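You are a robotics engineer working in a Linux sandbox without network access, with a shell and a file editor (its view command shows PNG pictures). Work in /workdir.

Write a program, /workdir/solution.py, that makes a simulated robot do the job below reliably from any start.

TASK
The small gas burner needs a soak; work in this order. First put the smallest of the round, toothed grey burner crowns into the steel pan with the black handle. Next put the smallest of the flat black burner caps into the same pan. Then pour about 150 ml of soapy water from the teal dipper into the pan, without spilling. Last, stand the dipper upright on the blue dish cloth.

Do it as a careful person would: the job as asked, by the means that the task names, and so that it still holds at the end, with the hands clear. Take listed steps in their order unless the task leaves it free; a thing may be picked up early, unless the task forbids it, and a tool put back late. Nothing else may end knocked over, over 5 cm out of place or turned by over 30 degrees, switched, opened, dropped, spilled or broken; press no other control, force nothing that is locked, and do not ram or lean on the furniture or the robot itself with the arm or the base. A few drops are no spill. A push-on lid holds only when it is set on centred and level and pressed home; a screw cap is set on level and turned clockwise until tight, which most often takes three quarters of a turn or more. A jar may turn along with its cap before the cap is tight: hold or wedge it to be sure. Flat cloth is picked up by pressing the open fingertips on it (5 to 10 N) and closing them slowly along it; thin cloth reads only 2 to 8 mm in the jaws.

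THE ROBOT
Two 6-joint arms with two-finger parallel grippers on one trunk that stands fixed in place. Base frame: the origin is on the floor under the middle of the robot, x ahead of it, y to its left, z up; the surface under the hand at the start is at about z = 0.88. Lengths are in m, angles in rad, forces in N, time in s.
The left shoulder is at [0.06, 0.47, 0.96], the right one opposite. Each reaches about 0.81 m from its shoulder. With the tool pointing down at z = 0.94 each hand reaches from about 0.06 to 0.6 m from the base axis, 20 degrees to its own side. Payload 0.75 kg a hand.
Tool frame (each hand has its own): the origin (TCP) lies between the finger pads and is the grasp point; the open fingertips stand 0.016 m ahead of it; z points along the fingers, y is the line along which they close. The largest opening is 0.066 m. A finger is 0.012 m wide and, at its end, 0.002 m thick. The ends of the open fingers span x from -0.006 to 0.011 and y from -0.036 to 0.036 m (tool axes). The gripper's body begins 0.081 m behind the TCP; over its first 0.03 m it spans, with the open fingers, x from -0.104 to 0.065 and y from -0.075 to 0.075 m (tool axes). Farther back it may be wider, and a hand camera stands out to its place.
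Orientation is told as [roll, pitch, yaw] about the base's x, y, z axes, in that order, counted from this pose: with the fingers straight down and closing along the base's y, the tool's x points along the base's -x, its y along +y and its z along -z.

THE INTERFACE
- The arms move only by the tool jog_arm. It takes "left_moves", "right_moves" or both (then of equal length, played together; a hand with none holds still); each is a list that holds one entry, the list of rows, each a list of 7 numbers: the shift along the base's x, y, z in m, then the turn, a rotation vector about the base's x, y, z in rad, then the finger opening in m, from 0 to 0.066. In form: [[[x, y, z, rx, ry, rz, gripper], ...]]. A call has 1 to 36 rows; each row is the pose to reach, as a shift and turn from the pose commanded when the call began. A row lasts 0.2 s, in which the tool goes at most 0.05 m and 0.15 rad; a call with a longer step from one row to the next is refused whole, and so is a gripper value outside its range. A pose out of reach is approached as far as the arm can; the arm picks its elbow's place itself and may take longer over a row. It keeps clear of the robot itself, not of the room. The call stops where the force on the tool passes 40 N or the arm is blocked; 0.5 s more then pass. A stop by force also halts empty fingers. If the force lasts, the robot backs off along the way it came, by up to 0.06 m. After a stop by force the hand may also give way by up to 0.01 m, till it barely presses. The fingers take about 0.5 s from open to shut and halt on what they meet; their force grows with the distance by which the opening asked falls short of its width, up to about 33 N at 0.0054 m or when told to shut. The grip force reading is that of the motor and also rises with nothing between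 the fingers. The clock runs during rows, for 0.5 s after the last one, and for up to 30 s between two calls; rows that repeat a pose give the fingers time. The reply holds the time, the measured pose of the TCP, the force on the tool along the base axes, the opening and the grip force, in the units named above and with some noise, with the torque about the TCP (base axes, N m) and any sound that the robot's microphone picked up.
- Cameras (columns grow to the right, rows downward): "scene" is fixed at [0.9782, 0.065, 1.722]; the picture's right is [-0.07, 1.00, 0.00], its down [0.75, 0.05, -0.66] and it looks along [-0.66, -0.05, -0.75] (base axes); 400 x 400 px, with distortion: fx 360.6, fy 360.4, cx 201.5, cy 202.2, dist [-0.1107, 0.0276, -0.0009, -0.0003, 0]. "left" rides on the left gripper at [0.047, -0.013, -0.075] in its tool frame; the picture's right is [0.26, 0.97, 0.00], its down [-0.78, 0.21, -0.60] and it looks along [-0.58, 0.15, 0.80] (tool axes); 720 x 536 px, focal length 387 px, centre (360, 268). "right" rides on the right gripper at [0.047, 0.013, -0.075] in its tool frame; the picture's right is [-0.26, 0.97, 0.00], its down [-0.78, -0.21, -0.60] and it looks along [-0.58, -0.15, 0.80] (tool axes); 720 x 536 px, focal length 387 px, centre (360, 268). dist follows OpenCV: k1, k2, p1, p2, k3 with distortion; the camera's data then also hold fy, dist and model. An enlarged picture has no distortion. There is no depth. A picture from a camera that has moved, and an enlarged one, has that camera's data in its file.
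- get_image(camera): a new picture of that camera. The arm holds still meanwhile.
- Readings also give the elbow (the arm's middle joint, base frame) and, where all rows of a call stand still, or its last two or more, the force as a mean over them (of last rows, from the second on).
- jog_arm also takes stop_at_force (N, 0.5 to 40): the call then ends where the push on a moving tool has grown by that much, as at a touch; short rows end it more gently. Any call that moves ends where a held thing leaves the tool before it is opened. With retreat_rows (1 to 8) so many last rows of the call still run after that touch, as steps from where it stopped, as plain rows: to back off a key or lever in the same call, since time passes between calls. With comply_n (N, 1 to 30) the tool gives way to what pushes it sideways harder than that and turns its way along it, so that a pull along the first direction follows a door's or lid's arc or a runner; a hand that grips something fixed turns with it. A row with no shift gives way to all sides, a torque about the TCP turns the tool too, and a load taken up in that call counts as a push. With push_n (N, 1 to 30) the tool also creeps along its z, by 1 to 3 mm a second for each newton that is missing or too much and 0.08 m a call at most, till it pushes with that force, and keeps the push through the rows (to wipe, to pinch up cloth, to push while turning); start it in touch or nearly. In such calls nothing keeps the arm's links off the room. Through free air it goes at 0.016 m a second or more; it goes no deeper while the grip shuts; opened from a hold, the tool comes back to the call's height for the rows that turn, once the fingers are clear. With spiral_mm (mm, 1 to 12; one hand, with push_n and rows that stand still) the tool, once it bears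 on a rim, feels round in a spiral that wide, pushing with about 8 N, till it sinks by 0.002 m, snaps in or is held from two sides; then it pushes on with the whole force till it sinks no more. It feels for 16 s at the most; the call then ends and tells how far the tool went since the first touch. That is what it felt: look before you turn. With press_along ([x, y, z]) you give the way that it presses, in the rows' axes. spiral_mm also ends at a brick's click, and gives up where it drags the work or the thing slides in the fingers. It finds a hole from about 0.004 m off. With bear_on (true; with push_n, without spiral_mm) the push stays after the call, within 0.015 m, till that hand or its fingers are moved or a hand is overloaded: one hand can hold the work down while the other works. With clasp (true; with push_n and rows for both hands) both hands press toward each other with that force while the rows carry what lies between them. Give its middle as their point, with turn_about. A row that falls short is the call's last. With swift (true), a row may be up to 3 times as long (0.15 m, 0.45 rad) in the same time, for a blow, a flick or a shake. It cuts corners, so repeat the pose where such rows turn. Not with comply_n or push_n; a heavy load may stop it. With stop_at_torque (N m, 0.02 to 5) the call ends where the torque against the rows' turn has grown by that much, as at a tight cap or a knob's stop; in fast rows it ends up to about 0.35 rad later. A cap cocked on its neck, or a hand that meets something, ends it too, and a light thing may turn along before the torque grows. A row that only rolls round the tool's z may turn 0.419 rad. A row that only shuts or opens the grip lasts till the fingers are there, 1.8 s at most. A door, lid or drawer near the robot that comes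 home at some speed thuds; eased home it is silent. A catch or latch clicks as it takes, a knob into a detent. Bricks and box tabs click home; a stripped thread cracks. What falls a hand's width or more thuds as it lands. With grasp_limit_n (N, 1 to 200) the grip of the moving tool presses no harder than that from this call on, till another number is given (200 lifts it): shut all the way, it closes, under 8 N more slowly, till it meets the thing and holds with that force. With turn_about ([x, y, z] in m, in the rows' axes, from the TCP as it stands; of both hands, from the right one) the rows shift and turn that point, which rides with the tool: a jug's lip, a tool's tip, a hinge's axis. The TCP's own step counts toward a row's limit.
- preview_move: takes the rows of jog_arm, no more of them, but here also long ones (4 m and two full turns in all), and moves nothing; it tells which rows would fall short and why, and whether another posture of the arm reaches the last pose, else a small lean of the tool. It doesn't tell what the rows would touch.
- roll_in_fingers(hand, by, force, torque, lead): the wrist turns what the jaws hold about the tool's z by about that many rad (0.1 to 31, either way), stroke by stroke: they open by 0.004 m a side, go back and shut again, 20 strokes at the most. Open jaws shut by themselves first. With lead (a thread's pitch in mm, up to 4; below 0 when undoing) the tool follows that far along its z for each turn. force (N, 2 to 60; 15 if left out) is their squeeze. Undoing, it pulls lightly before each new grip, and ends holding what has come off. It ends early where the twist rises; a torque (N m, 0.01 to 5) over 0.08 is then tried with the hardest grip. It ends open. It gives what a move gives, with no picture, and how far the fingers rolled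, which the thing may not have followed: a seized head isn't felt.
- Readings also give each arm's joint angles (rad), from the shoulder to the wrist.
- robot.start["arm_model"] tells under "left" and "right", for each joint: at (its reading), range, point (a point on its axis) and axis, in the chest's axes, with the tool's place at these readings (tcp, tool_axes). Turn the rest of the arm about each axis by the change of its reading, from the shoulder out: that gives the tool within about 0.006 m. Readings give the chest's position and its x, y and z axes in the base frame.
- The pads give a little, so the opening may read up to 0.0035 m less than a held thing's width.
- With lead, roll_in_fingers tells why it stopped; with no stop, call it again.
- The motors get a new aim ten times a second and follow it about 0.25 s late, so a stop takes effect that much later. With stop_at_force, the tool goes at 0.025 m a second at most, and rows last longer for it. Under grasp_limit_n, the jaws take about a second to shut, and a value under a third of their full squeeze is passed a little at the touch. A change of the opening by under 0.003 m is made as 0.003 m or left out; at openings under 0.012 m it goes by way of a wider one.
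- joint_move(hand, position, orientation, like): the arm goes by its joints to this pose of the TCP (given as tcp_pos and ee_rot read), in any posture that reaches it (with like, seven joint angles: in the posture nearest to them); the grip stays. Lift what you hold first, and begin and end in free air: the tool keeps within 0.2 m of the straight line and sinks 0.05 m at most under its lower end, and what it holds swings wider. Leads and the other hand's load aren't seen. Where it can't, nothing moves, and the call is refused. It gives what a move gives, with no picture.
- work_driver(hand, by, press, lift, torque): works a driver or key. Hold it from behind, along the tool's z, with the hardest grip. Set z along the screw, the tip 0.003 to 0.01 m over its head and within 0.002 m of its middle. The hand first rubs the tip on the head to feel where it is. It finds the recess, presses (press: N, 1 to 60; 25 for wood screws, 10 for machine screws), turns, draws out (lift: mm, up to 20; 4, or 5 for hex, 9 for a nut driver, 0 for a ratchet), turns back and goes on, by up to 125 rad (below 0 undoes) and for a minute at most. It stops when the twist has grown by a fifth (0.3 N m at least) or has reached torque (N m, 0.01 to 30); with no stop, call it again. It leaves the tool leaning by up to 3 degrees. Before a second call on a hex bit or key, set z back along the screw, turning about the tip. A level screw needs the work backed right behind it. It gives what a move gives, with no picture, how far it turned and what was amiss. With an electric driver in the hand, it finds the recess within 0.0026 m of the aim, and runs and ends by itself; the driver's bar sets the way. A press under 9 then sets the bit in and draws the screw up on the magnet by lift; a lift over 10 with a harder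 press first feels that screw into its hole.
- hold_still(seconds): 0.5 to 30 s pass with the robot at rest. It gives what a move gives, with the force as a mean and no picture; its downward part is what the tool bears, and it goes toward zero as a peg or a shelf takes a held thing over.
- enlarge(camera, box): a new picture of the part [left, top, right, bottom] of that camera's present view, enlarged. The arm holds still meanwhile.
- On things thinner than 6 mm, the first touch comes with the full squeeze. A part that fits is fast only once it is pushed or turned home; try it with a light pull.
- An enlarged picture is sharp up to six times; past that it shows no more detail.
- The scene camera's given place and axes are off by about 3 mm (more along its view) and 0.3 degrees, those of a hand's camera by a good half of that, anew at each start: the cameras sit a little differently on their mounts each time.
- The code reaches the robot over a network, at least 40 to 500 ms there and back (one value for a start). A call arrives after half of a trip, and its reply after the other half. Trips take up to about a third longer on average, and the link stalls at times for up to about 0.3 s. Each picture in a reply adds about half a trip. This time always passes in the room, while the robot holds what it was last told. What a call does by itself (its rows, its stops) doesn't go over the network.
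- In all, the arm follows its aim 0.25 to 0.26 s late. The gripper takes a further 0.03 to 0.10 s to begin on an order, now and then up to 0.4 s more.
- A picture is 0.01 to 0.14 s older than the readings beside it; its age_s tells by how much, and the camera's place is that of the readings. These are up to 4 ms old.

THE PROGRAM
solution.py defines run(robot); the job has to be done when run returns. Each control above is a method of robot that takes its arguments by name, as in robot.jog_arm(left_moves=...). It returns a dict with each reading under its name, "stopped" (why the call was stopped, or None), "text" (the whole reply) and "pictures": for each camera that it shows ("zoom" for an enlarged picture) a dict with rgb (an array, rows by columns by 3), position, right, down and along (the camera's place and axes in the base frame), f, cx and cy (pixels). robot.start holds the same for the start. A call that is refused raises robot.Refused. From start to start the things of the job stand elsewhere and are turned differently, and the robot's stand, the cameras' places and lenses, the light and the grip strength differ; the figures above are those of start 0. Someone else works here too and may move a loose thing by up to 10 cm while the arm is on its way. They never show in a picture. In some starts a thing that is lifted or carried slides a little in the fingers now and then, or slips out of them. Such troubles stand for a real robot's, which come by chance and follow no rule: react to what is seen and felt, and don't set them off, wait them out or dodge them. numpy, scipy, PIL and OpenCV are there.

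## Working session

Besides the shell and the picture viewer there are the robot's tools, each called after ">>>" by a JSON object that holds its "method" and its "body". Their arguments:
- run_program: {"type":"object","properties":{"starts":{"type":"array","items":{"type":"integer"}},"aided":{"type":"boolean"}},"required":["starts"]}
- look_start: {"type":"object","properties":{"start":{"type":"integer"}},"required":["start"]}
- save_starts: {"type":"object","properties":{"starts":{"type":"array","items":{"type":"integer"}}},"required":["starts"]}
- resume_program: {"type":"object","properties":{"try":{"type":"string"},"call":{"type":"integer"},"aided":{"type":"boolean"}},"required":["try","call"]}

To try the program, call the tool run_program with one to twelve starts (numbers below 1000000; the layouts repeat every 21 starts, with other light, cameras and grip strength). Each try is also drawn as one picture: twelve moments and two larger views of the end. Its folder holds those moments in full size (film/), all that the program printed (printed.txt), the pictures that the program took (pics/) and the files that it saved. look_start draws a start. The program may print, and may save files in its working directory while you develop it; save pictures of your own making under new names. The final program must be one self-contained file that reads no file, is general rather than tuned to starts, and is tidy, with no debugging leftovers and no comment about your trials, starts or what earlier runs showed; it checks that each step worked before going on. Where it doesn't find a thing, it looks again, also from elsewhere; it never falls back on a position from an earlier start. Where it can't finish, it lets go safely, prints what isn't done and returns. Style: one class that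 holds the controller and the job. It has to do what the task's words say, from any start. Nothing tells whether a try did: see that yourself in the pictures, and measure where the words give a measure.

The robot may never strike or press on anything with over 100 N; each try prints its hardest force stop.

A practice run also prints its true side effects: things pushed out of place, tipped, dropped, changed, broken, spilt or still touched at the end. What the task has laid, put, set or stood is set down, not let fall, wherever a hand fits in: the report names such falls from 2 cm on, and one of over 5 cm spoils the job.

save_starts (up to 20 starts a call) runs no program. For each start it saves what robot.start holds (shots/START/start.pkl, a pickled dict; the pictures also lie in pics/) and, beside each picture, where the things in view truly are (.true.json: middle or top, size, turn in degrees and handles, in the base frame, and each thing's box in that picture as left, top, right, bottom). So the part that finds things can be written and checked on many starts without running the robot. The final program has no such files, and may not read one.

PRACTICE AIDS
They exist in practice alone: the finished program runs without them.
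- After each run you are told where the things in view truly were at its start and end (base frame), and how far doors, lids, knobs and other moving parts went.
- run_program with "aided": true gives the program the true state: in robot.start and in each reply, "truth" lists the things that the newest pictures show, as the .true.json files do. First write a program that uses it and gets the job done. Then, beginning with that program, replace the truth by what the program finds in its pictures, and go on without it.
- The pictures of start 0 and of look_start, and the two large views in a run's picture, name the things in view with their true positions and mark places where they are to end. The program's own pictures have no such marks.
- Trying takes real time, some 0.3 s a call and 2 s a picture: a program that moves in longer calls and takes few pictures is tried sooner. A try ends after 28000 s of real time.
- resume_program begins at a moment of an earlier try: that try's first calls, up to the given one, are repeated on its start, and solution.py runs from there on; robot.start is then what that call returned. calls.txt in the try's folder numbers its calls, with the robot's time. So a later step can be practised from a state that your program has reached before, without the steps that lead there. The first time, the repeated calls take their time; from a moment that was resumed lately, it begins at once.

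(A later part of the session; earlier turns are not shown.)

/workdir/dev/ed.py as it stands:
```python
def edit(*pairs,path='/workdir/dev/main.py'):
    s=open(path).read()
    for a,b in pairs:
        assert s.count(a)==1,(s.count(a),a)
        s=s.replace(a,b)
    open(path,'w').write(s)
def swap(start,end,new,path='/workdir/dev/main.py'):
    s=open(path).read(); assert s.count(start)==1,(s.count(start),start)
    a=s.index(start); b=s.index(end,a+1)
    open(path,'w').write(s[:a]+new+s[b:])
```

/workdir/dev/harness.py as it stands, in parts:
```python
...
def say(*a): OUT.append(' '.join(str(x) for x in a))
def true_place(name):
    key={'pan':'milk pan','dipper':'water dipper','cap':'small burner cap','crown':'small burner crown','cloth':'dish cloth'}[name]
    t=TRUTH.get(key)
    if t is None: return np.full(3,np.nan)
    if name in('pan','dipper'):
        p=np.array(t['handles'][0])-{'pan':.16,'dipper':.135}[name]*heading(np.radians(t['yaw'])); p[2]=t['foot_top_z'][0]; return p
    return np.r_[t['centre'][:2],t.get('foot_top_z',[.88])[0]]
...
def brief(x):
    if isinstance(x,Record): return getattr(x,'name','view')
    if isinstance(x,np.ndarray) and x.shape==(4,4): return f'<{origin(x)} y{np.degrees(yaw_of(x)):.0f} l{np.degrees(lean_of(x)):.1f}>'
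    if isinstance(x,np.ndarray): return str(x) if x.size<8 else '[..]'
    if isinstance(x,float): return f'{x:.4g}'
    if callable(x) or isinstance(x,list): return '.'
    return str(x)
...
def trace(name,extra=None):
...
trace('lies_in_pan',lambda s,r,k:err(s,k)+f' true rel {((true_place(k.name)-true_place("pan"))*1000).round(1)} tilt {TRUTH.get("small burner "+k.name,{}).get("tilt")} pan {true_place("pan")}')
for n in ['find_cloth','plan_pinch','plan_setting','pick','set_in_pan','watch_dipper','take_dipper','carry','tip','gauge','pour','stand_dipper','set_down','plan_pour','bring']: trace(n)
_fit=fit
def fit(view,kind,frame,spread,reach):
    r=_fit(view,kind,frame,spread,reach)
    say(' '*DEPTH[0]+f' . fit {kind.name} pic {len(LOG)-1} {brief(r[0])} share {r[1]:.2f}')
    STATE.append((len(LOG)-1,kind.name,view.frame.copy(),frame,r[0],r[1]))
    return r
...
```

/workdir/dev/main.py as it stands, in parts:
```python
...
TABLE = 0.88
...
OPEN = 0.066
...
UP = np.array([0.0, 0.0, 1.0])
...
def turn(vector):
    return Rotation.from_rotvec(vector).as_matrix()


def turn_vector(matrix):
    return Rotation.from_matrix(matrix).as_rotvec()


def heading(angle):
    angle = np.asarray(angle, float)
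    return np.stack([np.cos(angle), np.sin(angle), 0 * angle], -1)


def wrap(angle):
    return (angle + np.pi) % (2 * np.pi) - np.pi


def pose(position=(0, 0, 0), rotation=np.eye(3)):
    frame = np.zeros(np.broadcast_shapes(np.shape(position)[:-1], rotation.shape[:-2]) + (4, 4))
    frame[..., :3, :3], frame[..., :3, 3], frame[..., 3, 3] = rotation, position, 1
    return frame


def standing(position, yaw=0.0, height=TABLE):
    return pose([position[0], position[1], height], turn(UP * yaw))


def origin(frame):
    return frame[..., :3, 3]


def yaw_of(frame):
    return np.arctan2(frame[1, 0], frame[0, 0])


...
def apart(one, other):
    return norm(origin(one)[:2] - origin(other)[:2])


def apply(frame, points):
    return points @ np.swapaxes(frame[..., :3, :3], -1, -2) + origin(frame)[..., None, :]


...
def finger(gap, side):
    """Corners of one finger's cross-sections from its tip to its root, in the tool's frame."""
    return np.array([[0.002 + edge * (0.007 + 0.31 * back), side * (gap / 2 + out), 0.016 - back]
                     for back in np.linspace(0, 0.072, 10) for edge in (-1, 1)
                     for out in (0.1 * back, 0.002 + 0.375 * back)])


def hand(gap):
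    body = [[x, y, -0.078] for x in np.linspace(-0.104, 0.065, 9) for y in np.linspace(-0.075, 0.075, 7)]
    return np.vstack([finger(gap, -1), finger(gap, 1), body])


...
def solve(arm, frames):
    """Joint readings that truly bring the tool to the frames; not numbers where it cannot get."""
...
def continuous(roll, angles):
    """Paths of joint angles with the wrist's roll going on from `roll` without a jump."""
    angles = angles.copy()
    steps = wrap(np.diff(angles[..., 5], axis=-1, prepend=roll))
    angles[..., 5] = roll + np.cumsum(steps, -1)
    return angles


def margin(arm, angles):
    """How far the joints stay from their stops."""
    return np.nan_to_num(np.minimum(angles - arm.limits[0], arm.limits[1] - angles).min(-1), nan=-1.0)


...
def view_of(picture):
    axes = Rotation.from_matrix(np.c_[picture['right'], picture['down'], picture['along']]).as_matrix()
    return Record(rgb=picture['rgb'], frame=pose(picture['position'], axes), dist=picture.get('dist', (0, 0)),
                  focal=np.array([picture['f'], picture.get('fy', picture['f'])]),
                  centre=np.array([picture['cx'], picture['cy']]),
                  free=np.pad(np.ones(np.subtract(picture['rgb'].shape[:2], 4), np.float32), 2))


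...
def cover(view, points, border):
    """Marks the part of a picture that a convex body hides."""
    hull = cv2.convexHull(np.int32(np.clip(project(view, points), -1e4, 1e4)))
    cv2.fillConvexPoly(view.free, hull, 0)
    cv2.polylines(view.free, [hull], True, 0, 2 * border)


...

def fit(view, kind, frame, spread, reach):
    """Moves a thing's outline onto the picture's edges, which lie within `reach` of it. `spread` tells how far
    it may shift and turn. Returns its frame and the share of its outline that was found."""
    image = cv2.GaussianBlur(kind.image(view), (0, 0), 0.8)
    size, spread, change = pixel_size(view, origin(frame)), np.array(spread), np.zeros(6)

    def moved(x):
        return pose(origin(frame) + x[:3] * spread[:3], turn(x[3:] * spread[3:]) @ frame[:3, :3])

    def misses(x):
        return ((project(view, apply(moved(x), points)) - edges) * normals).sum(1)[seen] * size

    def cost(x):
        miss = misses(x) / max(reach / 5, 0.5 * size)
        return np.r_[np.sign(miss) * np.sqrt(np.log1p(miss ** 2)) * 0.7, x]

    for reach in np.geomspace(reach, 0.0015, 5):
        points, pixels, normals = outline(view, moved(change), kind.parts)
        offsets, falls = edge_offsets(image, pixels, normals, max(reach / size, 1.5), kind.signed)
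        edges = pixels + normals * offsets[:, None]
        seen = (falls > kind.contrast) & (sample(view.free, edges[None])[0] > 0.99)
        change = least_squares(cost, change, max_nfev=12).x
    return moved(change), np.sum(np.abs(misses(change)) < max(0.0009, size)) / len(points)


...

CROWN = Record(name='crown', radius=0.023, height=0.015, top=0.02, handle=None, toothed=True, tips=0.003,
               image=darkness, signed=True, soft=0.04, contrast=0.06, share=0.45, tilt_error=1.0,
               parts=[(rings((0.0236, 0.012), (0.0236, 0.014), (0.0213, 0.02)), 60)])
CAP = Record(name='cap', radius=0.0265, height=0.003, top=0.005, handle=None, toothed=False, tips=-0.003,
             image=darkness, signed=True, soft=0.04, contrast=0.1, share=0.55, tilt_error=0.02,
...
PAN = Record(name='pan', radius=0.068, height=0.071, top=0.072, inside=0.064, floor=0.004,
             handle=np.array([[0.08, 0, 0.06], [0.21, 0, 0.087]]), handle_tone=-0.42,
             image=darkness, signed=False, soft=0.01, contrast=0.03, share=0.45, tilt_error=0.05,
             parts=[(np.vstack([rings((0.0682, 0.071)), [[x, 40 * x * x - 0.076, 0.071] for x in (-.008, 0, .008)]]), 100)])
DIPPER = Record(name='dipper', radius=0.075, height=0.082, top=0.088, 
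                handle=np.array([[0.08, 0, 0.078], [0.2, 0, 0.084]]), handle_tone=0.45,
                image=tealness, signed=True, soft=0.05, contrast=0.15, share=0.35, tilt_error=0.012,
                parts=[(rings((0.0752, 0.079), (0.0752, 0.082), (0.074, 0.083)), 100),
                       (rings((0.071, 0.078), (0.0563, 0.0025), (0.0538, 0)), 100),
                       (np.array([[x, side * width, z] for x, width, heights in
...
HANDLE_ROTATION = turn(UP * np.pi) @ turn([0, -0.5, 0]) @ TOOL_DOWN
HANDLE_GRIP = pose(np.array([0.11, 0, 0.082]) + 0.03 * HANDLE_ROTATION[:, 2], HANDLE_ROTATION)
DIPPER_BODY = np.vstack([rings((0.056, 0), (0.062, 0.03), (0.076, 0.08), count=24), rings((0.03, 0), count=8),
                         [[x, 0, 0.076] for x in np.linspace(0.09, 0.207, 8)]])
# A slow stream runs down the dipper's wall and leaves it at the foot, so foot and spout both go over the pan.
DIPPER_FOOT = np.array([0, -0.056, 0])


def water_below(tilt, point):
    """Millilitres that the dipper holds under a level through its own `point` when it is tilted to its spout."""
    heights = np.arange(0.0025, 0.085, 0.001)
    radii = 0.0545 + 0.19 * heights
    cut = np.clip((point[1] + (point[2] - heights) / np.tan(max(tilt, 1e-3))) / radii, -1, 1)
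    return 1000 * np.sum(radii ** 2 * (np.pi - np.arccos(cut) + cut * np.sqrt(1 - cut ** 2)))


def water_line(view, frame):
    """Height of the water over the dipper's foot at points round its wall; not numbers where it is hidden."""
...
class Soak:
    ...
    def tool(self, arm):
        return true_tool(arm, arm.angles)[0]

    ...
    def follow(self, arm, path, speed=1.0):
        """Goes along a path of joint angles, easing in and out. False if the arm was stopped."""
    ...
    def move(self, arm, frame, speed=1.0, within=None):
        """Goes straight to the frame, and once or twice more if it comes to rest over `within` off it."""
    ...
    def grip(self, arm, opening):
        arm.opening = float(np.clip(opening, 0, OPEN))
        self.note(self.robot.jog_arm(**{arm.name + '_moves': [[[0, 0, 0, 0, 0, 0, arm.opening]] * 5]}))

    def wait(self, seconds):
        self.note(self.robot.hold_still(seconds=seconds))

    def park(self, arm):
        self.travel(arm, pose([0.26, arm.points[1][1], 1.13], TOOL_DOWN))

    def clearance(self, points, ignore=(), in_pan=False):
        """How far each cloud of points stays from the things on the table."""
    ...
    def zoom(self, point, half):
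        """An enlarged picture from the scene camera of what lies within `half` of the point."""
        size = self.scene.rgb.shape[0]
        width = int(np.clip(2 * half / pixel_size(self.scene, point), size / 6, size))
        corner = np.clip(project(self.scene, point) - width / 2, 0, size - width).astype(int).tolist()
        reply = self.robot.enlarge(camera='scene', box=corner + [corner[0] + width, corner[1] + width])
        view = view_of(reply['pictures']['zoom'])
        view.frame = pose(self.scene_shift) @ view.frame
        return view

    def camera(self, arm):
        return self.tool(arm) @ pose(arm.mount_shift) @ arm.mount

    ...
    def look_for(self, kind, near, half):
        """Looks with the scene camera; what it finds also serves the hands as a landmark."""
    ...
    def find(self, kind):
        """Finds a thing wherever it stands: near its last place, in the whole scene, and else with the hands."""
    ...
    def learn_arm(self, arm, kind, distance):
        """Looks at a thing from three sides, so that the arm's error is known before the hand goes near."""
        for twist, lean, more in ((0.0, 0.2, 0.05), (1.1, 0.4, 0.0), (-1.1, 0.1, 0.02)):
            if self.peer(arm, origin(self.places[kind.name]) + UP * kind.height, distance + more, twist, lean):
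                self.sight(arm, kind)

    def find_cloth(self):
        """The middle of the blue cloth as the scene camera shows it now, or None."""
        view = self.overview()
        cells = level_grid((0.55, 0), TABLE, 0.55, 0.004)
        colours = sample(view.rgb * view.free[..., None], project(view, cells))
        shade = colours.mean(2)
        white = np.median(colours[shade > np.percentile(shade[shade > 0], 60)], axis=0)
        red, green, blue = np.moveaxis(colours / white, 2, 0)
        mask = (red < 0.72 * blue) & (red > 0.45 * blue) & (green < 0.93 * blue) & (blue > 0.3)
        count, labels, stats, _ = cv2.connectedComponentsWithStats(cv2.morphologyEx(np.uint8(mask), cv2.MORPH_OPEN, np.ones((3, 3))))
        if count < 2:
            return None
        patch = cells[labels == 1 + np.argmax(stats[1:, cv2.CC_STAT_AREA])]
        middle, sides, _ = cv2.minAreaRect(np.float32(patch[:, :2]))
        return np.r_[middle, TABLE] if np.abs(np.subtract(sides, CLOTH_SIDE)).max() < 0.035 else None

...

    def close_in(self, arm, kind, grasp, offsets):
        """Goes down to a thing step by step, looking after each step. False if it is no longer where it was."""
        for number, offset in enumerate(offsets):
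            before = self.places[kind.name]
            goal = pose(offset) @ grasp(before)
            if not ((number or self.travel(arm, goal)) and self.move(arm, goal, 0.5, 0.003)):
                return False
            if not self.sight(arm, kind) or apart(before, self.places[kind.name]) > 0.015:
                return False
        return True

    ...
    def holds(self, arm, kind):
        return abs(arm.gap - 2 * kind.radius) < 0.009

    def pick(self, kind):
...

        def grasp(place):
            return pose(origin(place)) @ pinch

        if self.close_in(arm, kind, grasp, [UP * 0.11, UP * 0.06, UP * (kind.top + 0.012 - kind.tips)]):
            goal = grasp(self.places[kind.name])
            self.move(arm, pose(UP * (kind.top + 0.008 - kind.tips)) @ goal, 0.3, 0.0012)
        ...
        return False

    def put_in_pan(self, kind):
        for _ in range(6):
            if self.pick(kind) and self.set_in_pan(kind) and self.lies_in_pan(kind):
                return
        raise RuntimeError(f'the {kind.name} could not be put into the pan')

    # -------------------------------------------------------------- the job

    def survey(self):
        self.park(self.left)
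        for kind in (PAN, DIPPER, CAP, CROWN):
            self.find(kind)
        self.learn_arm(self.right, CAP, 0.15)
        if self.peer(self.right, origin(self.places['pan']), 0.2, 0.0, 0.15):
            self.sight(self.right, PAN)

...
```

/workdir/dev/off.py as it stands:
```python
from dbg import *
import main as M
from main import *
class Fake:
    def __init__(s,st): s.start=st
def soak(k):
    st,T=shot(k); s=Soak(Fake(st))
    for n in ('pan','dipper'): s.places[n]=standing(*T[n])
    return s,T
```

View /tmp/m.png

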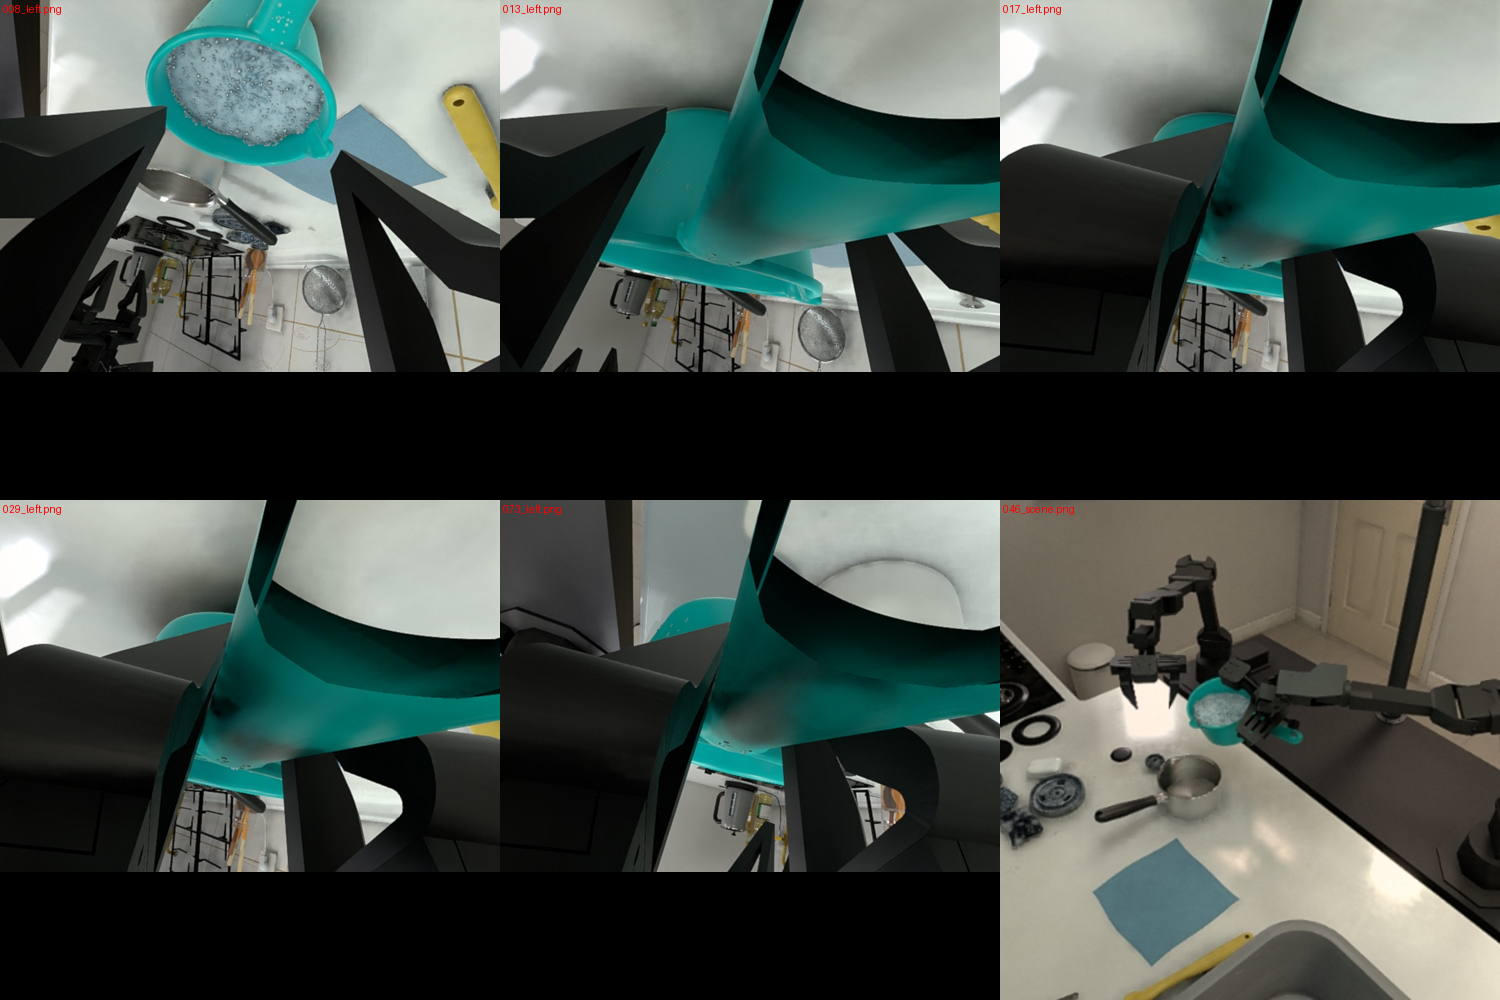

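```bash
cd /workdir/dev && cat > fix2.py <<'EOF'
from ed import *
edit(
("def fit(view, kind, frame, spread, reach):","def fit(view, kind, frame, spread, reach, pivot=(0, 0, 0)):"),
("""        return pose(origin(frame) + x[:3] * spread[:3], turn(x[3:] * spread[3:]) @ frame[:3, :3])
""","""        about = frame @ pose(pivot)
        return pose(origin(about) + x[:3] * spread[:3], turn(x[3:] * spread[3:]) @ about[:3, :3]) @ inv(pose(pivot))
"""),
("    it may shift and turn. Returns","    it may shift and turn about its `pivot`. Returns"),
("""        view = view_of(reply['pictures']['zoom'])
        view.frame = pose(self.scene_shift) @ view.frame
""","""        view = view_of(reply['pictures']['zoom'])
        view.frame = pose(self.scene_shift) @ view.frame
        for arm in (self.left, self.right):
            for part in hand_parts(arm.gap):
                cover(view, apply(self.tool(arm), part), 3)
"""),
("""def hand(gap):
    body = [[x, y, -0.078] for x in np.linspace(-0.104, 0.065, 9) for y in np.linspace(-0.075, 0.075, 7)]
    return np.vstack([finger(gap, -1), finger(gap, 1), body])
""","""def block(*spans):
    return np.stack(np.meshgrid(*spans), -1).reshape(-1, 3)


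def hand_parts(gap):
    return [finger(gap, -1), finger(gap, 1), block((-0.03, 0.065), (-0.075, 0.075), (-0.16, -0.078)),
            block((-0.104, -0.03), (-0.025, 0.025), (-0.125, -0.078))]


def hand(gap):
    body = block(np.linspace(-0.104, 0.065, 9), np.linspace(-0.075, 0.075, 7), -0.078)
    return np.vstack([finger(gap, -1), finger(gap, 1), body])
"""),
("""        for number, offset in enumerate(offsets):
            before = self.places[kind.name]
            goal = pose(offset) @ grasp(before)
""","""        for number, back in enumerate(backs):
            before = self.places[kind.name]
            goal = grasp(before, back)
"""),
("def close_in(self, arm, kind, grasp, offsets):","def close_in(self, arm, kind, grasp, backs):"),
("""        def grasp(place):
            return pose(origin(place)) @ pinch

        if self.close_in(arm, kind, grasp, [UP * 0.11, UP * 0.06, UP * (kind.top + 0.012 - kind.tips)]):
""","""        def grasp(place, back=0.0):
            return pose(origin(place) + UP * back) @ pinch

        if self.close_in(arm, kind, grasp, (0.11, 0.06, kind.top + 0.012 - kind.tips)):
"""),
("DIPPER_FOOT = np.array([0, -0.056, 0])\n","""DIPPER_FOOT = np.array([0, -0.056, 0])
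DIPPER_LIP = np.array([0, -0.085, 0.083])
FOOT_BEHIND = 0.036
CARRY_HEIGHT = 0.995
"""),
)
swap("    # -------------------------------------------------------------- the job","    def survey",'''    # -------------------------------------------------------------- the dipper

    def plan_grip(self, place, back=0.0):
        """The tool's frame at the handle or `back` before it, raised and twisted no more than the joints need."""
        changes = block(0, np.arange(10) * -0.05, np.arange(-5, 6) * 0.05)
        frames = place @ pose(origin(HANDLE_GRIP), turn(changes) @ HANDLE_ROTATION) @ pose(-UP * back)
        score = 20 * np.minimum(margin(self.left, solve(self.left, frames)), 0.05) - norm(changes, axis=1)
        return frames[np.argmax(score)]

    def take_dipper(self):
        """One try at taking the dipper by its handle and lifting it just off the table."""
        arm = self.left
        self.grip(arm, OPEN)
        self.find(DIPPER)
        if self.close_in(arm, DIPPER, self.plan_grip, (0.13, 0.085)):
            place = self.places['dipper']
            for back in (0.045, 0.0):
                self.move(arm, self.plan_grip(place, back), 0.4, 0.002)
                if self.look_for(DIPPER, origin(place), 0.12) and apart(place, self.places['dipper']) > 0.012:
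                    break
            else:
                self.grip(arm, 0)
                if self.holds(arm, DIPPER):
                    arm.holding, self.hold = DIPPER, inv(self.tool(arm)) @ self.places.pop('dipper')
                    self.watch_dipper()
                    self.move(arm, pose(UP * 0.028) @ self.tool(arm), 0.15, 0.006)
                    self.hold = self.hold @ pose(GRIPPED, turn([0, -0.06, 0])) @ pose(-GRIPPED)
                    self.watch_dipper()
                    return True
                self.grip(arm, OPEN)
        self.back_off()
        return False

    def back_off(self):
        arm = self.left
        here = self.tool(arm)
        self.move(arm, self.plan_grip(here @ inv(HANDLE_GRIP), 0.1), 0.5)

    def dipper(self):
        return self.tool(self.left) @ self.hold

    def watch_dipper(self):
        """Sees how the dipper hangs in the hand. Returns the picture, or None if it does not show that."""
        expected = self.dipper()
        view = self.zoom(apply(expected, np.array([[0.02, 0, 0.055]]))[0], 0.115)
        frame, share = fit(view, DIPPER, expected, (0.004, 0.004, 0.004, 0.06, 0.06, 0.04), 0.008, GRIPPED)
        if share < DIPPER.share:
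            return None
        self.hold = inv(self.tool(self.left)) @ frame
        return view

    def room_for(self, frames):
        """How far the left arm stays from its stops, and its load from the pan, with the dipper at the frames."""
        arm, shape = self.left, frames.shape[:-2]
        angles = solve(arm, frames @ inv(self.hold)).reshape(*shape, 6)
        body = apply(frames, np.vstack([DIPPER_BODY, apply(inv(self.hold), hand(0.02)[::3])]))
        return angles, self.clearance(body, ignore=['crown', 'cap'])

    def bring(self, frames, speed):
        arm = self.left
        return self.follow(arm, continuous(arm.angles[5], solve(arm, frames @ inv(self.hold))), speed)

    def carry(self, goal):
        """Takes the level dipper over the pan's height to the goal, by a way that the wrist can follow."""
        arm, now = self.left, self.dipper()
        start, share = np.r_[origin(now), yaw_of(now)], np.linspace(0, 1, 10)[1:, None]
        ways, detours = [], []
        for laps in (0, -np.sign(wrap(yaw_of(goal) - start[3]))):
            end = np.r_[origin(goal), start[3] + wrap(yaw_of(goal) - start[3]) + 2 * np.pi * laps]
            above = np.r_[end[:2], max(end[2], CARRY_HEIGHT), end[3]]
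            for x, y, part in block((-0.1, -0.05, 0), (-0.06, 0, 0.06), (0, 0.15, 0.3)):
                stops = [start, np.r_[start[:2] + (x, y), max(start[2], CARRY_HEIGHT), start[3] + part * (end[3] - start[3])],
                         above, end]
                ways.append(np.vstack([a + share * (b - a) for a, b in zip(stops, stops[1:])]))
                detours.append(2 * np.hypot(x, y) + (0.1 + part) * abs(end[3] - start[3]) / 4)
        ways = np.array(ways)
        frames = pose(ways[..., :3], turn(ways[..., 3].reshape(-1, 1) * UP).reshape(*ways.shape[:2], 3, 3))
        angles, room = self.room_for(frames)
        reach = margin(arm, continuous(arm.angles[5], angles))
        score = (10 * np.minimum(reach, 0.12) + 60 * np.minimum(room, 0.025))
        best = np.argmax(score.min(1) + score.mean(1) - detours)
        if reach[best].min() < -0.02 or room[best].min() < 0:
            raise RuntimeError('there is no way to carry the dipper')
        self.bring(frames[best], 0.6)

    def pouring(self, azimuth, tilts):
        """The dipper's frames with its foot just over the pan, tilted to its spout."""
        tilts = np.atleast_1d(tilts)
        heights = np.interp(tilts, (0, 0.3), (CARRY_HEIGHT, TABLE + PAN.top + 0.009))
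        feet = origin(self.places['pan']) * [1, 1, 0] - FOOT_BEHIND * heading(azimuth) + heights[:, None] * UP
        return pose(feet, turn(UP * (azimuth + np.pi / 2)) @ turn(tilts[:, None] * [1, 0, 0])) @ pose(-DIPPER_FOOT)

    def plan_pour(self):
        """The direction to pour in: free of the pan's handle, easy on the arm and open to the scene camera."""
        azimuths = np.radians(np.arange(-40, 111, 10))
        frames = np.array([self.pouring(azimuth, np.arange(7) * 0.11) for azimuth in azimuths])
        angles, room = self.room_for(frames)
        camera = np.arctan2(*(origin(self.scene.frame) - origin(self.places['pan']))[1::-1])
        score = 10 * np.minimum(margin(self.left, angles), 0.2).min(1) + 200 * np.minimum(room, 0.008).min(1)
        return azimuths[np.argmax(score - np.abs(wrap(azimuths - camera)) ** 2)]

    def gauge(self):
        """Millilitres in the level dipper, read from the water's edge on its far wall, or None."""
        for _ in range(3):
            self.wait(2.0)
            view = self.watch_dipper()
            if view is not None:
                line = water_line(view, self.dipper())
                if np.isfinite(line).sum() >= 12:
                    return water_below(0, UP * np.nanmedian(line))
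        return None

    def tip(self, azimuth, tilt):
        """Tips the dipper slowly to the tilt, lets it run off and rights it."""
        arm, dry = self.left, min(0.3, tilt)
        self.bring(self.pouring(azimuth, np.linspace(0, dry, 8)), 0.5)
        self.watch_dipper()
        self.move(arm, self.pouring(azimuth, dry)[0] @ inv(self.hold), 0.3, 0.003)
        self.bring(self.pouring(azimuth, np.linspace(dry, tilt, 8)), 0.12)
        for _ in range(3):
            self.watch_dipper()
            self.wait(2.0)
        self.bring(self.pouring(azimuth, np.linspace(tilt, dry, 8)), 0.5)
        self.wait(2.0)
        self.bring(self.pouring(azimuth, np.linspace(dry, 0, 8)), 0.5)

    def plan_standing(self, place):
        yaws = np.radians(np.arange(60, 241, 10))
        frames = pose(place, turn(yaws[:, None] * UP))[:, None] @ pose(np.array([0, 0.05, 0.115])[:, None] * UP)
        angles, room = self.room_for(frames)
        score = 2 * np.minimum(margin(self.left, angles), 0.6).min(1) + 60 * np.minimum(room, 0.03).min(1)
        return frames[np.argmax(score - 0.3 * np.abs(yaws - 2.6)), 0]

    def set_down(self, goal):
        arm = self.left
        for height in (0.02, 0.006):
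            self.watch_dipper()
            self.move(arm, pose(UP * height) @ goal @ inv(self.hold), 0.3, 0.004)
        self.watch_dipper()
        self.move(arm, pose(-UP * 0.005) @ goal @ inv(self.hold), 0.12)
        self.places['dipper'] = standing(origin(self.dipper()), yaw_of(self.dipper()))
        self.grip(arm, OPEN)
        arm.holding = None
        self.back_off()

    # -------------------------------------------------------------- the job

''')
edit(("DIPPER_BODY = np","GRIPPED = np.array([0.11, 0, 0.078])\nDIPPER_BODY = np"),
("        return abs(arm.gap - 2 * kind.radius) < 0.009","        return abs(arm.gap - kind.gap) < 0.009"),
("name='crown', ","name='crown', gap=0.046, "),("name='cap', ","name='cap', gap=0.053, "),("name='dipper', ","name='dipper', gap=0.02, "),
)
edit(("def fit(view,kind,frame,spread,reach):\n    r=_fit(view,kind,frame,spread,reach)","def fit(view,kind,frame,*a):\n    r=_fit(view,kind,frame,*a)"),
("for n in ['find_cloth'","""def held(s,*a):
    t=TRUTH.get('water dipper',{}); d=s.dipper(); H=apply(d,np.array([[.135,0,.082]]))[0]
    return f"D {brief(d)} tiltxy {np.degrees(np.arcsin(d[2,:2])).round(1)} true tilt {t.get('tilt')} yaw {t.get('yaw')} foot {t.get('foot_top_z')} low {apply(d,DIPPER_BODY)[:,2].min():.4f} dH {((H-t['handles'][0])*1000).round(1)} gap {s.left.gap}"
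for n in ['watch_dipper','carry','bring']: trace(n,held)
for n in ['find_cloth'"""),
("'watch_dipper','take_dipper','carry','tip','gauge','pour','stand_dipper','set_down','plan_pour','bring'","'take_dipper','tip','gauge','pour','stand_dipper','set_down','plan_pour','plan_standing'"),
path='/workdir/dev/harness.py')
EOF
python3 fix2.py && cat > t7.py <<'EOF'
from off import *
import time
for k in range(21):
    s,T=soak(k); a=s.left; D=s.places.pop('dipper'); t0=time.time()
    m=lambda F: margin(a,solve(a,F))[0]
    gs=[s.plan_grip(D,b) for b in (.13,.085,.045,0)]
    dev=[round(norm(turn_vector((inv(D@HANDLE_GRIP)@g)[:3,:3])),2) for g in gs]
    s.hold=inv(gs[-1])@D@pose(GRIPPED, turn([0, -0.07, 0])) @ pose(-GRIPPED)
    a.angles=solve(a,pose(UP*.028)@gs[-1])[0]
    out=[]
    def bring(fr,sp):
        q=continuous(a.angles[5],solve(a,fr@inv(s.hold))); a.angles=q[-1]
        out.append(f'via {(origin(fr[8])-origin(D)).round(2)} m {margin(a,q).min():.2f} room {s.room_for(fr)[1].min():.3f}')
    s.bring=bring
    try:
        az=s.plan_pour(); s.carry(s.pouring(az,0)[0])
        q,r=s.room_for(s.pouring(az,np.arange(7)*.1))
        g=s.plan_standing(T['cloth'][0]); D=s.dipper(); s.carry(pose(UP*.04)@g)
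        print(k,dev,np.round([m(g) for g in gs],2),'az',round(np.degrees(az)),f'm {margin(a,q).min():.2f} r {r.min():.4f}','cloth',round(np.degrees(yaw_of(g))),out,f'{time.time()-t0:.1f}s')
    except RuntimeError as e: print(k,e,out)
EOF
python3 t7.py
```

```text
0 [np.float64(0.0), np.float64(0.0), np.float64(0.0), np.float64(0.0)] [0.74 0.89 0.95 0.9 ] az 10 m 0.70 r 0.0090 cloth 150 ['via [-0.    0.01  0.12] m 0.84 room 0.029', 'via [0. 0. 0.] m 0.71 room 0.029'] 0.5s
1 [np.float64(0.0), np.float64(0.0), np.float64(0.0), np.float64(0.0)] [0.09 0.26 0.4  0.54] az 0 m 0.43 r 0.0090 cloth 150 ['via [-0.   -0.01  0.12] m 0.16 room 0.043', 'via [0. 0. 0.] m 0.71 room 0.043'] 0.5s
2 [np.float64(0.0), np.float64(0.0), np.float64(0.0), np.float64(0.0)] [0.74 0.83 0.76 0.7 ] az 0 m 0.43 r 0.0090 cloth 150 ['via [-0.    0.01  0.12] m 0.73 room 0.043', 'via [0. 0. 0.] m 0.71 room 0.043'] 0.4s
3 [np.float64(0.11), np.float64(0.0), np.float64(0.0), np.float64(0.0)] [0.06 0.12 0.28 0.43] az 0 m 0.43 r 0.0090 cloth 150 ['via [-0.   -0.01  0.12] m 0.29 room 0.043', 'via [0. 0. 0.] m 0.71 room 0.043'] 0.5s
4 [np.float64(0.0), np.float64(0.0), np.float64(0.0), np.float64(0.0)] [0.78 0.92 1.04 0.99] az 0 m 0.48 r 0.0090 cloth 150 ['via [-0.01 -0.    0.12] m 0.87 room 0.030', 'via [0. 0. 0.] m 0.71 room 0.030'] 0.4s
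5 [np.float64(0.0), np.float64(0.0), np.float64(0.0), np.float64(0.0)] [0.57 0.72 0.86 0.81] az 60 m 0.25 r 0.0090 cloth 150 ['via [0.   0.01 0.12] m 0.25 room 0.043', 'via [0. 0. 0.] m 0.25 room 0.038'] 0.5s
6 [np.float64(0.15), np.float64(0.0), np.float64(0.0), np.float64(0.0)] [0.08 0.07 0.06 0.05] az 0 m 0.44 r 0.0090 cloth 150 ['via [ 0.01 -0.06  0.12] m 0.11 room 0.043', 'via [0. 0. 0.] m 0.86 room 0.043'] 0.5s
7 [np.float64(0.0), np.float64(0.0), np.float64(0.0), np.float64(0.0)] [0.48 0.63 0.77 0.85] az 60 m 0.67 r 0.0090 cloth 150 ['via [-0.    0.01  0.12] m 0.54 room 0.043', 'via [0. 0. 0.] m 0.67 room 0.038'] 0.5s
8 [np.float64(0.0), np.float64(0.0), np.float64(0.0), np.float64(0.0)] [0.91 0.92 0.87 0.84] az 60 m 0.25 r 0.0090 cloth 150 ['via [-0.    0.01  0.12] m 0.25 room 0.043', 'via [0. 0. 0.] m 0.25 room 0.038'] 0.4s
9 [np.float64(0.0), np.float64(0.0), np.float64(0.0), np.float64(0.0)] [0.88 1.03 1.   0.97] az 0 m 0.43 r 0.0090 cloth 150 ['via [-0.01  0.    0.12] m 0.86 room 0.043', 'via [0. 0. 0.] m 0.71 room 0.043'] 0.5s
10 [np.float64(0.0), np.float64(0.0), np.float64(0.0), np.float64(0.0)] [0.75 0.89 1.01 0.96] az 0 m 0.43 r 0.0090 cloth 150 ['via [-0.01  0.    0.12] m 0.83 room 0.043', 'via [0. 0. 0.] m 0.71 room 0.043'] 0.5s
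11 [np.float64(0.0), np.float64(0.0), np.float64(0.0), np.float64(0.0)] [0.29 0.44 0.56 0.7 ] az 60 m 0.25 r 0.0090 cloth 150 ['via [-0.   -0.    0.12] m 0.25 room 0.043', 'via [0. 0. 0.] m 0.25 room 0.038'] 0.5s
12 [np.float64(0.0), np.float64(0.0), np.float64(0.0), np.float64(0.0)] [0.99 0.98 0.94 0.92] az 50 m 0.40 r 0.0090 cloth 150 ['via [-0.    0.01  0.12] m 0.40 room 0.032', 'via [0. 0. 0.] m 0.40 room 0.032'] 0.4s
13 [np.float64(0.0), np.float64(0.0), np.float64(0.0), np.float64(0.0)] [0.07 0.25 0.39 0.54] az 50 m 0.60 r 0.0090 cloth 150 ['via [0.01 0.   0.12] m 0.15 room 0.043', 'via [0. 0. 0.] m 0.60 room 0.040'] 0.5s
14 [np.float64(0.0), np.float64(0.0), np.float64(0.0), np.float64(0.0)] [0.48 0.63 0.76 0.89] az 0 m 0.43 r 0.0090 cloth 150 ['via [0.   0.01 0.12] m 0.54 room 0.043', 'via [0. 0. 0.] m 0.71 room 0.043'] 0.5s
15 [np.float64(0.0), np.float64(0.0), np.float64(0.0), np.float64(0.0)] [0.9  0.82 0.77 0.73] az 50 m 0.97 r 0.0090 cloth 150 ['via [-0.01  0.    0.12] m 0.75 room 0.043', 'via [0. 0. 0.] m 0.86 room 0.040'] 0.5s
16 [np.float64(0.0), np.float64(0.0), np.float64(0.0), np.float64(0.0)] [0.43 0.58 0.71 0.86] az 0 m 0.46 r 0.0090 cloth 150 ['via [0.   0.01 0.12] m 0.48 room 0.029', 'via [0. 0. 0.] m 0.80 room 0.030'] 0.5s
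17 [np.float64(0.27), np.float64(0.15), np.float64(0.0), np.float64(0.0)] [0.06 0.09 0.06 0.2 ] az 60 m 0.25 r 0.0090 cloth 150 ['via [-0.1   0.05  0.12] m 0.12 room 0.043', 'via [0. 0. 0.] m 0.25 room 0.038'] 0.5s
18 [np.float64(0.0), np.float64(0.0), np.float64(0.0), np.float64(0.0)] [0.35 0.49 0.62 0.76] az 30 m 0.88 r 0.0090 cloth 150 ['via [0.   0.   0.12] m 0.39 room 0.043', 'via [0. 0. 0.] m 0.80 room 0.043'] 0.5s
19 [np.float64(0.0), np.float64(0.0), np.float64(0.0), np.float64(0.0)] [0.15 0.31 0.44 0.59] az 0 m 0.45 r 0.0090 cloth 150 ['via [-0.   -0.01  0.12] m 0.21 room 0.043', 'via [0. 0. 0.] m 0.80 room 0.043'] 0.5s
20 [np.float64(0.38), np.float64(0.22), np.float64(0.1), np.float64(0.0)] [0.08 0.06 0.07 0.19] az 50 m 0.50 r 0.0090 cloth 150 ['via [-0.05  0.05  0.12] m 0.12 room 0.043', 'via [0. 0. 0.] m 0.50 room 0.037'] 0.5s
```

```bash
cd /workdir/dev && cat > fix3.py <<'EOF'
from ed import *
edit(("    def find_cloth(self):",'''    def range_scene(self):
        """Corrects the scene camera's distance by the size at which it shows the standing dipper."""
        place = self.places['dipper']
        view = self.zoom(origin(place) + UP * 0.05, 0.115)
        frame, share = fit(view, DIPPER, place, (0.02, 0.02, 0.02, 1e-6, 1e-6, 0.02), 0.003)
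        if share > 0.6:
            self.scene_shift = self.scene_shift + origin(place) - origin(frame)
            self.marks.clear()

    def find_cloth(self):'''))
EOF
python3 fix3.py && cat > exp1.py <<'EOF'

def standing_gauge(s,tag):
    s.look_for(DIPPER,origin(s.places['dipper']),0.02)
    view=s.zoom(origin(s.places['dipper'])+UP*.055,0.1)
    f,sh=fit(view,DIPPER,s.places['dipper'],(.004,.004,.002,.01,.01,.03),.003)
    line=water_line(view,f); say(tag,'standing',np.isfinite(line).sum(),np.nanpercentile(line,[10,25,50,75,90])*1000,water_below(0,UP*np.nanmedian(line)))
def experiment(s):
    s.park(s.left); s.park(s.right)
    s.find(DIPPER); s.range_scene(); say('scene shift',s.scene_shift); s.find(DIPPER); s.find(PAN)
    standing_gauge(s,'before')
    s.learn_arm(s.left,DIPPER,0.17)
    assert s.take_dipper()
    s.find(PAN); az=s.plan_pour(); s.carry(s.pouring(az,0)[0])
    v0=s.gauge()
    for out in (110,150):
        tilt=brentq(lambda t: water_below(t,DIPPER_LIP)-(v0-out),.05,1.2); say('tilt',np.degrees(tilt))
        s.look_for(PAN,origin(s.places['pan']),.12)
        s.tip(az,tilt); say('poured',v0-s.gauge())
    g=s.plan_standing(s.find_cloth()); say('cloth',true_place('cloth'))
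    s.carry(pose(UP*.05)@g); s.gauge(); s.set_down(g); s.park(s.left)
    standing_gauge(s,'after')
    s.zoom(origin(s.places['pan'])+UP*.03,.12)
EOF
cd .. && cat dev/main.py dev/harness.py dev/exp1.py > solution.py
```

```text
(no output)
```

>>> {"method": "run_program", "body": {"starts": [0,26], "aided": true}}

```text
start 0: the program ran to its end; ended at 165 s after 86 calls; force stops 0; side effects: none; picture: runs/012_start0/film.png
truly, at the start (base frame, m): small burner crown middle [0.314, -0.317, 0.89], turned 63.0 degrees; milk pan middle [0.342, -0.009, 0.929], turned -171.0 degrees; small burner cap middle [0.344, -0.175, 0.882], turned -70.0 degrees; water dipper middle [0.38, 0.265, 0.925], turned 96.0 degrees; dish cloth middle [0.628, 0.113, 0.881], its own corners [[0.521, 0.21, 0.881], [0.529, 0.013, 0.881], [0.728, 0.02, 0.881], [0.72, 0.217, 0.881]], 100% lying open
truly, at the end (base frame, m): small burner crown middle [0.314, -0.317, 0.89], turned 63.0 degrees; milk pan middle [0.342, -0.009, 0.929], turned -171.0 degrees; small burner cap middle [0.344, -0.175, 0.882], turned -70.0 degrees; water dipper middle [0.574, 0.148, 0.926], turned 152.0 degrees; dish cloth middle [0.628, 0.112, 0.881], its own corners [[0.522, 0.207, 0.881], [0.531, 0.012, 0.881], [0.729, 0.02, 0.881], [0.719, 0.217, 0.881]], 100% lying open; wok burner ring middle [0.615, -0.528, 0.883], turned -90.0 degrees
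truly, parts that move: top drawer slides from 0 (shut) to 475 (open) mm: 0 at the start, 0 to 0 on the way, 0 at the end

start 26: the program ran to its end; ended at 178 s after 86 calls; force stops 0; side effects: none; picture: runs/012_start26/film.png
truly, at the start (base frame, m): small burner crown middle [0.282, -0.1, 0.89], turned 178.0 degrees; milk pan middle [0.515, -0.064, 0.929], turned 0.0 degrees; small burner cap middle [0.402, -0.304, 0.882], turned -47.0 degrees; water dipper middle [0.316, 0.274, 0.925], turned 77.0 degrees; dish cloth middle [0.628, 0.113, 0.881], its own corners [[0.521, 0.209, 0.881], [0.529, 0.013, 0.881], [0.728, 0.02, 0.881], [0.72, 0.217, 0.881]], 100% lying open
truly, at the end (base frame, m): small burner crown middle [0.282, -0.1, 0.89], turned 178.0 degrees; milk pan middle [0.515, -0.064, 0.929], turned 0.0 degrees; small burner cap middle [0.402, -0.304, 0.882], turned -47.0 degrees; water dipper middle [0.575, 0.149, 0.926], turned 149.0 degrees; dish cloth middle [0.628, 0.112, 0.881], its own corners [[0.523, 0.209, 0.881], [0.529, 0.013, 0.881], [0.728, 0.019, 0.881], [0.72, 0.216, 0.881]], 100% lying open; wok burner ring middle [0.615, -0.528, 0.883], turned -90.0 degrees
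truly, parts that move: top drawer slides from 0 (shut) to 475 (open) mm: 0 at the start, 0 to 0 on the way, 0 at the end
```

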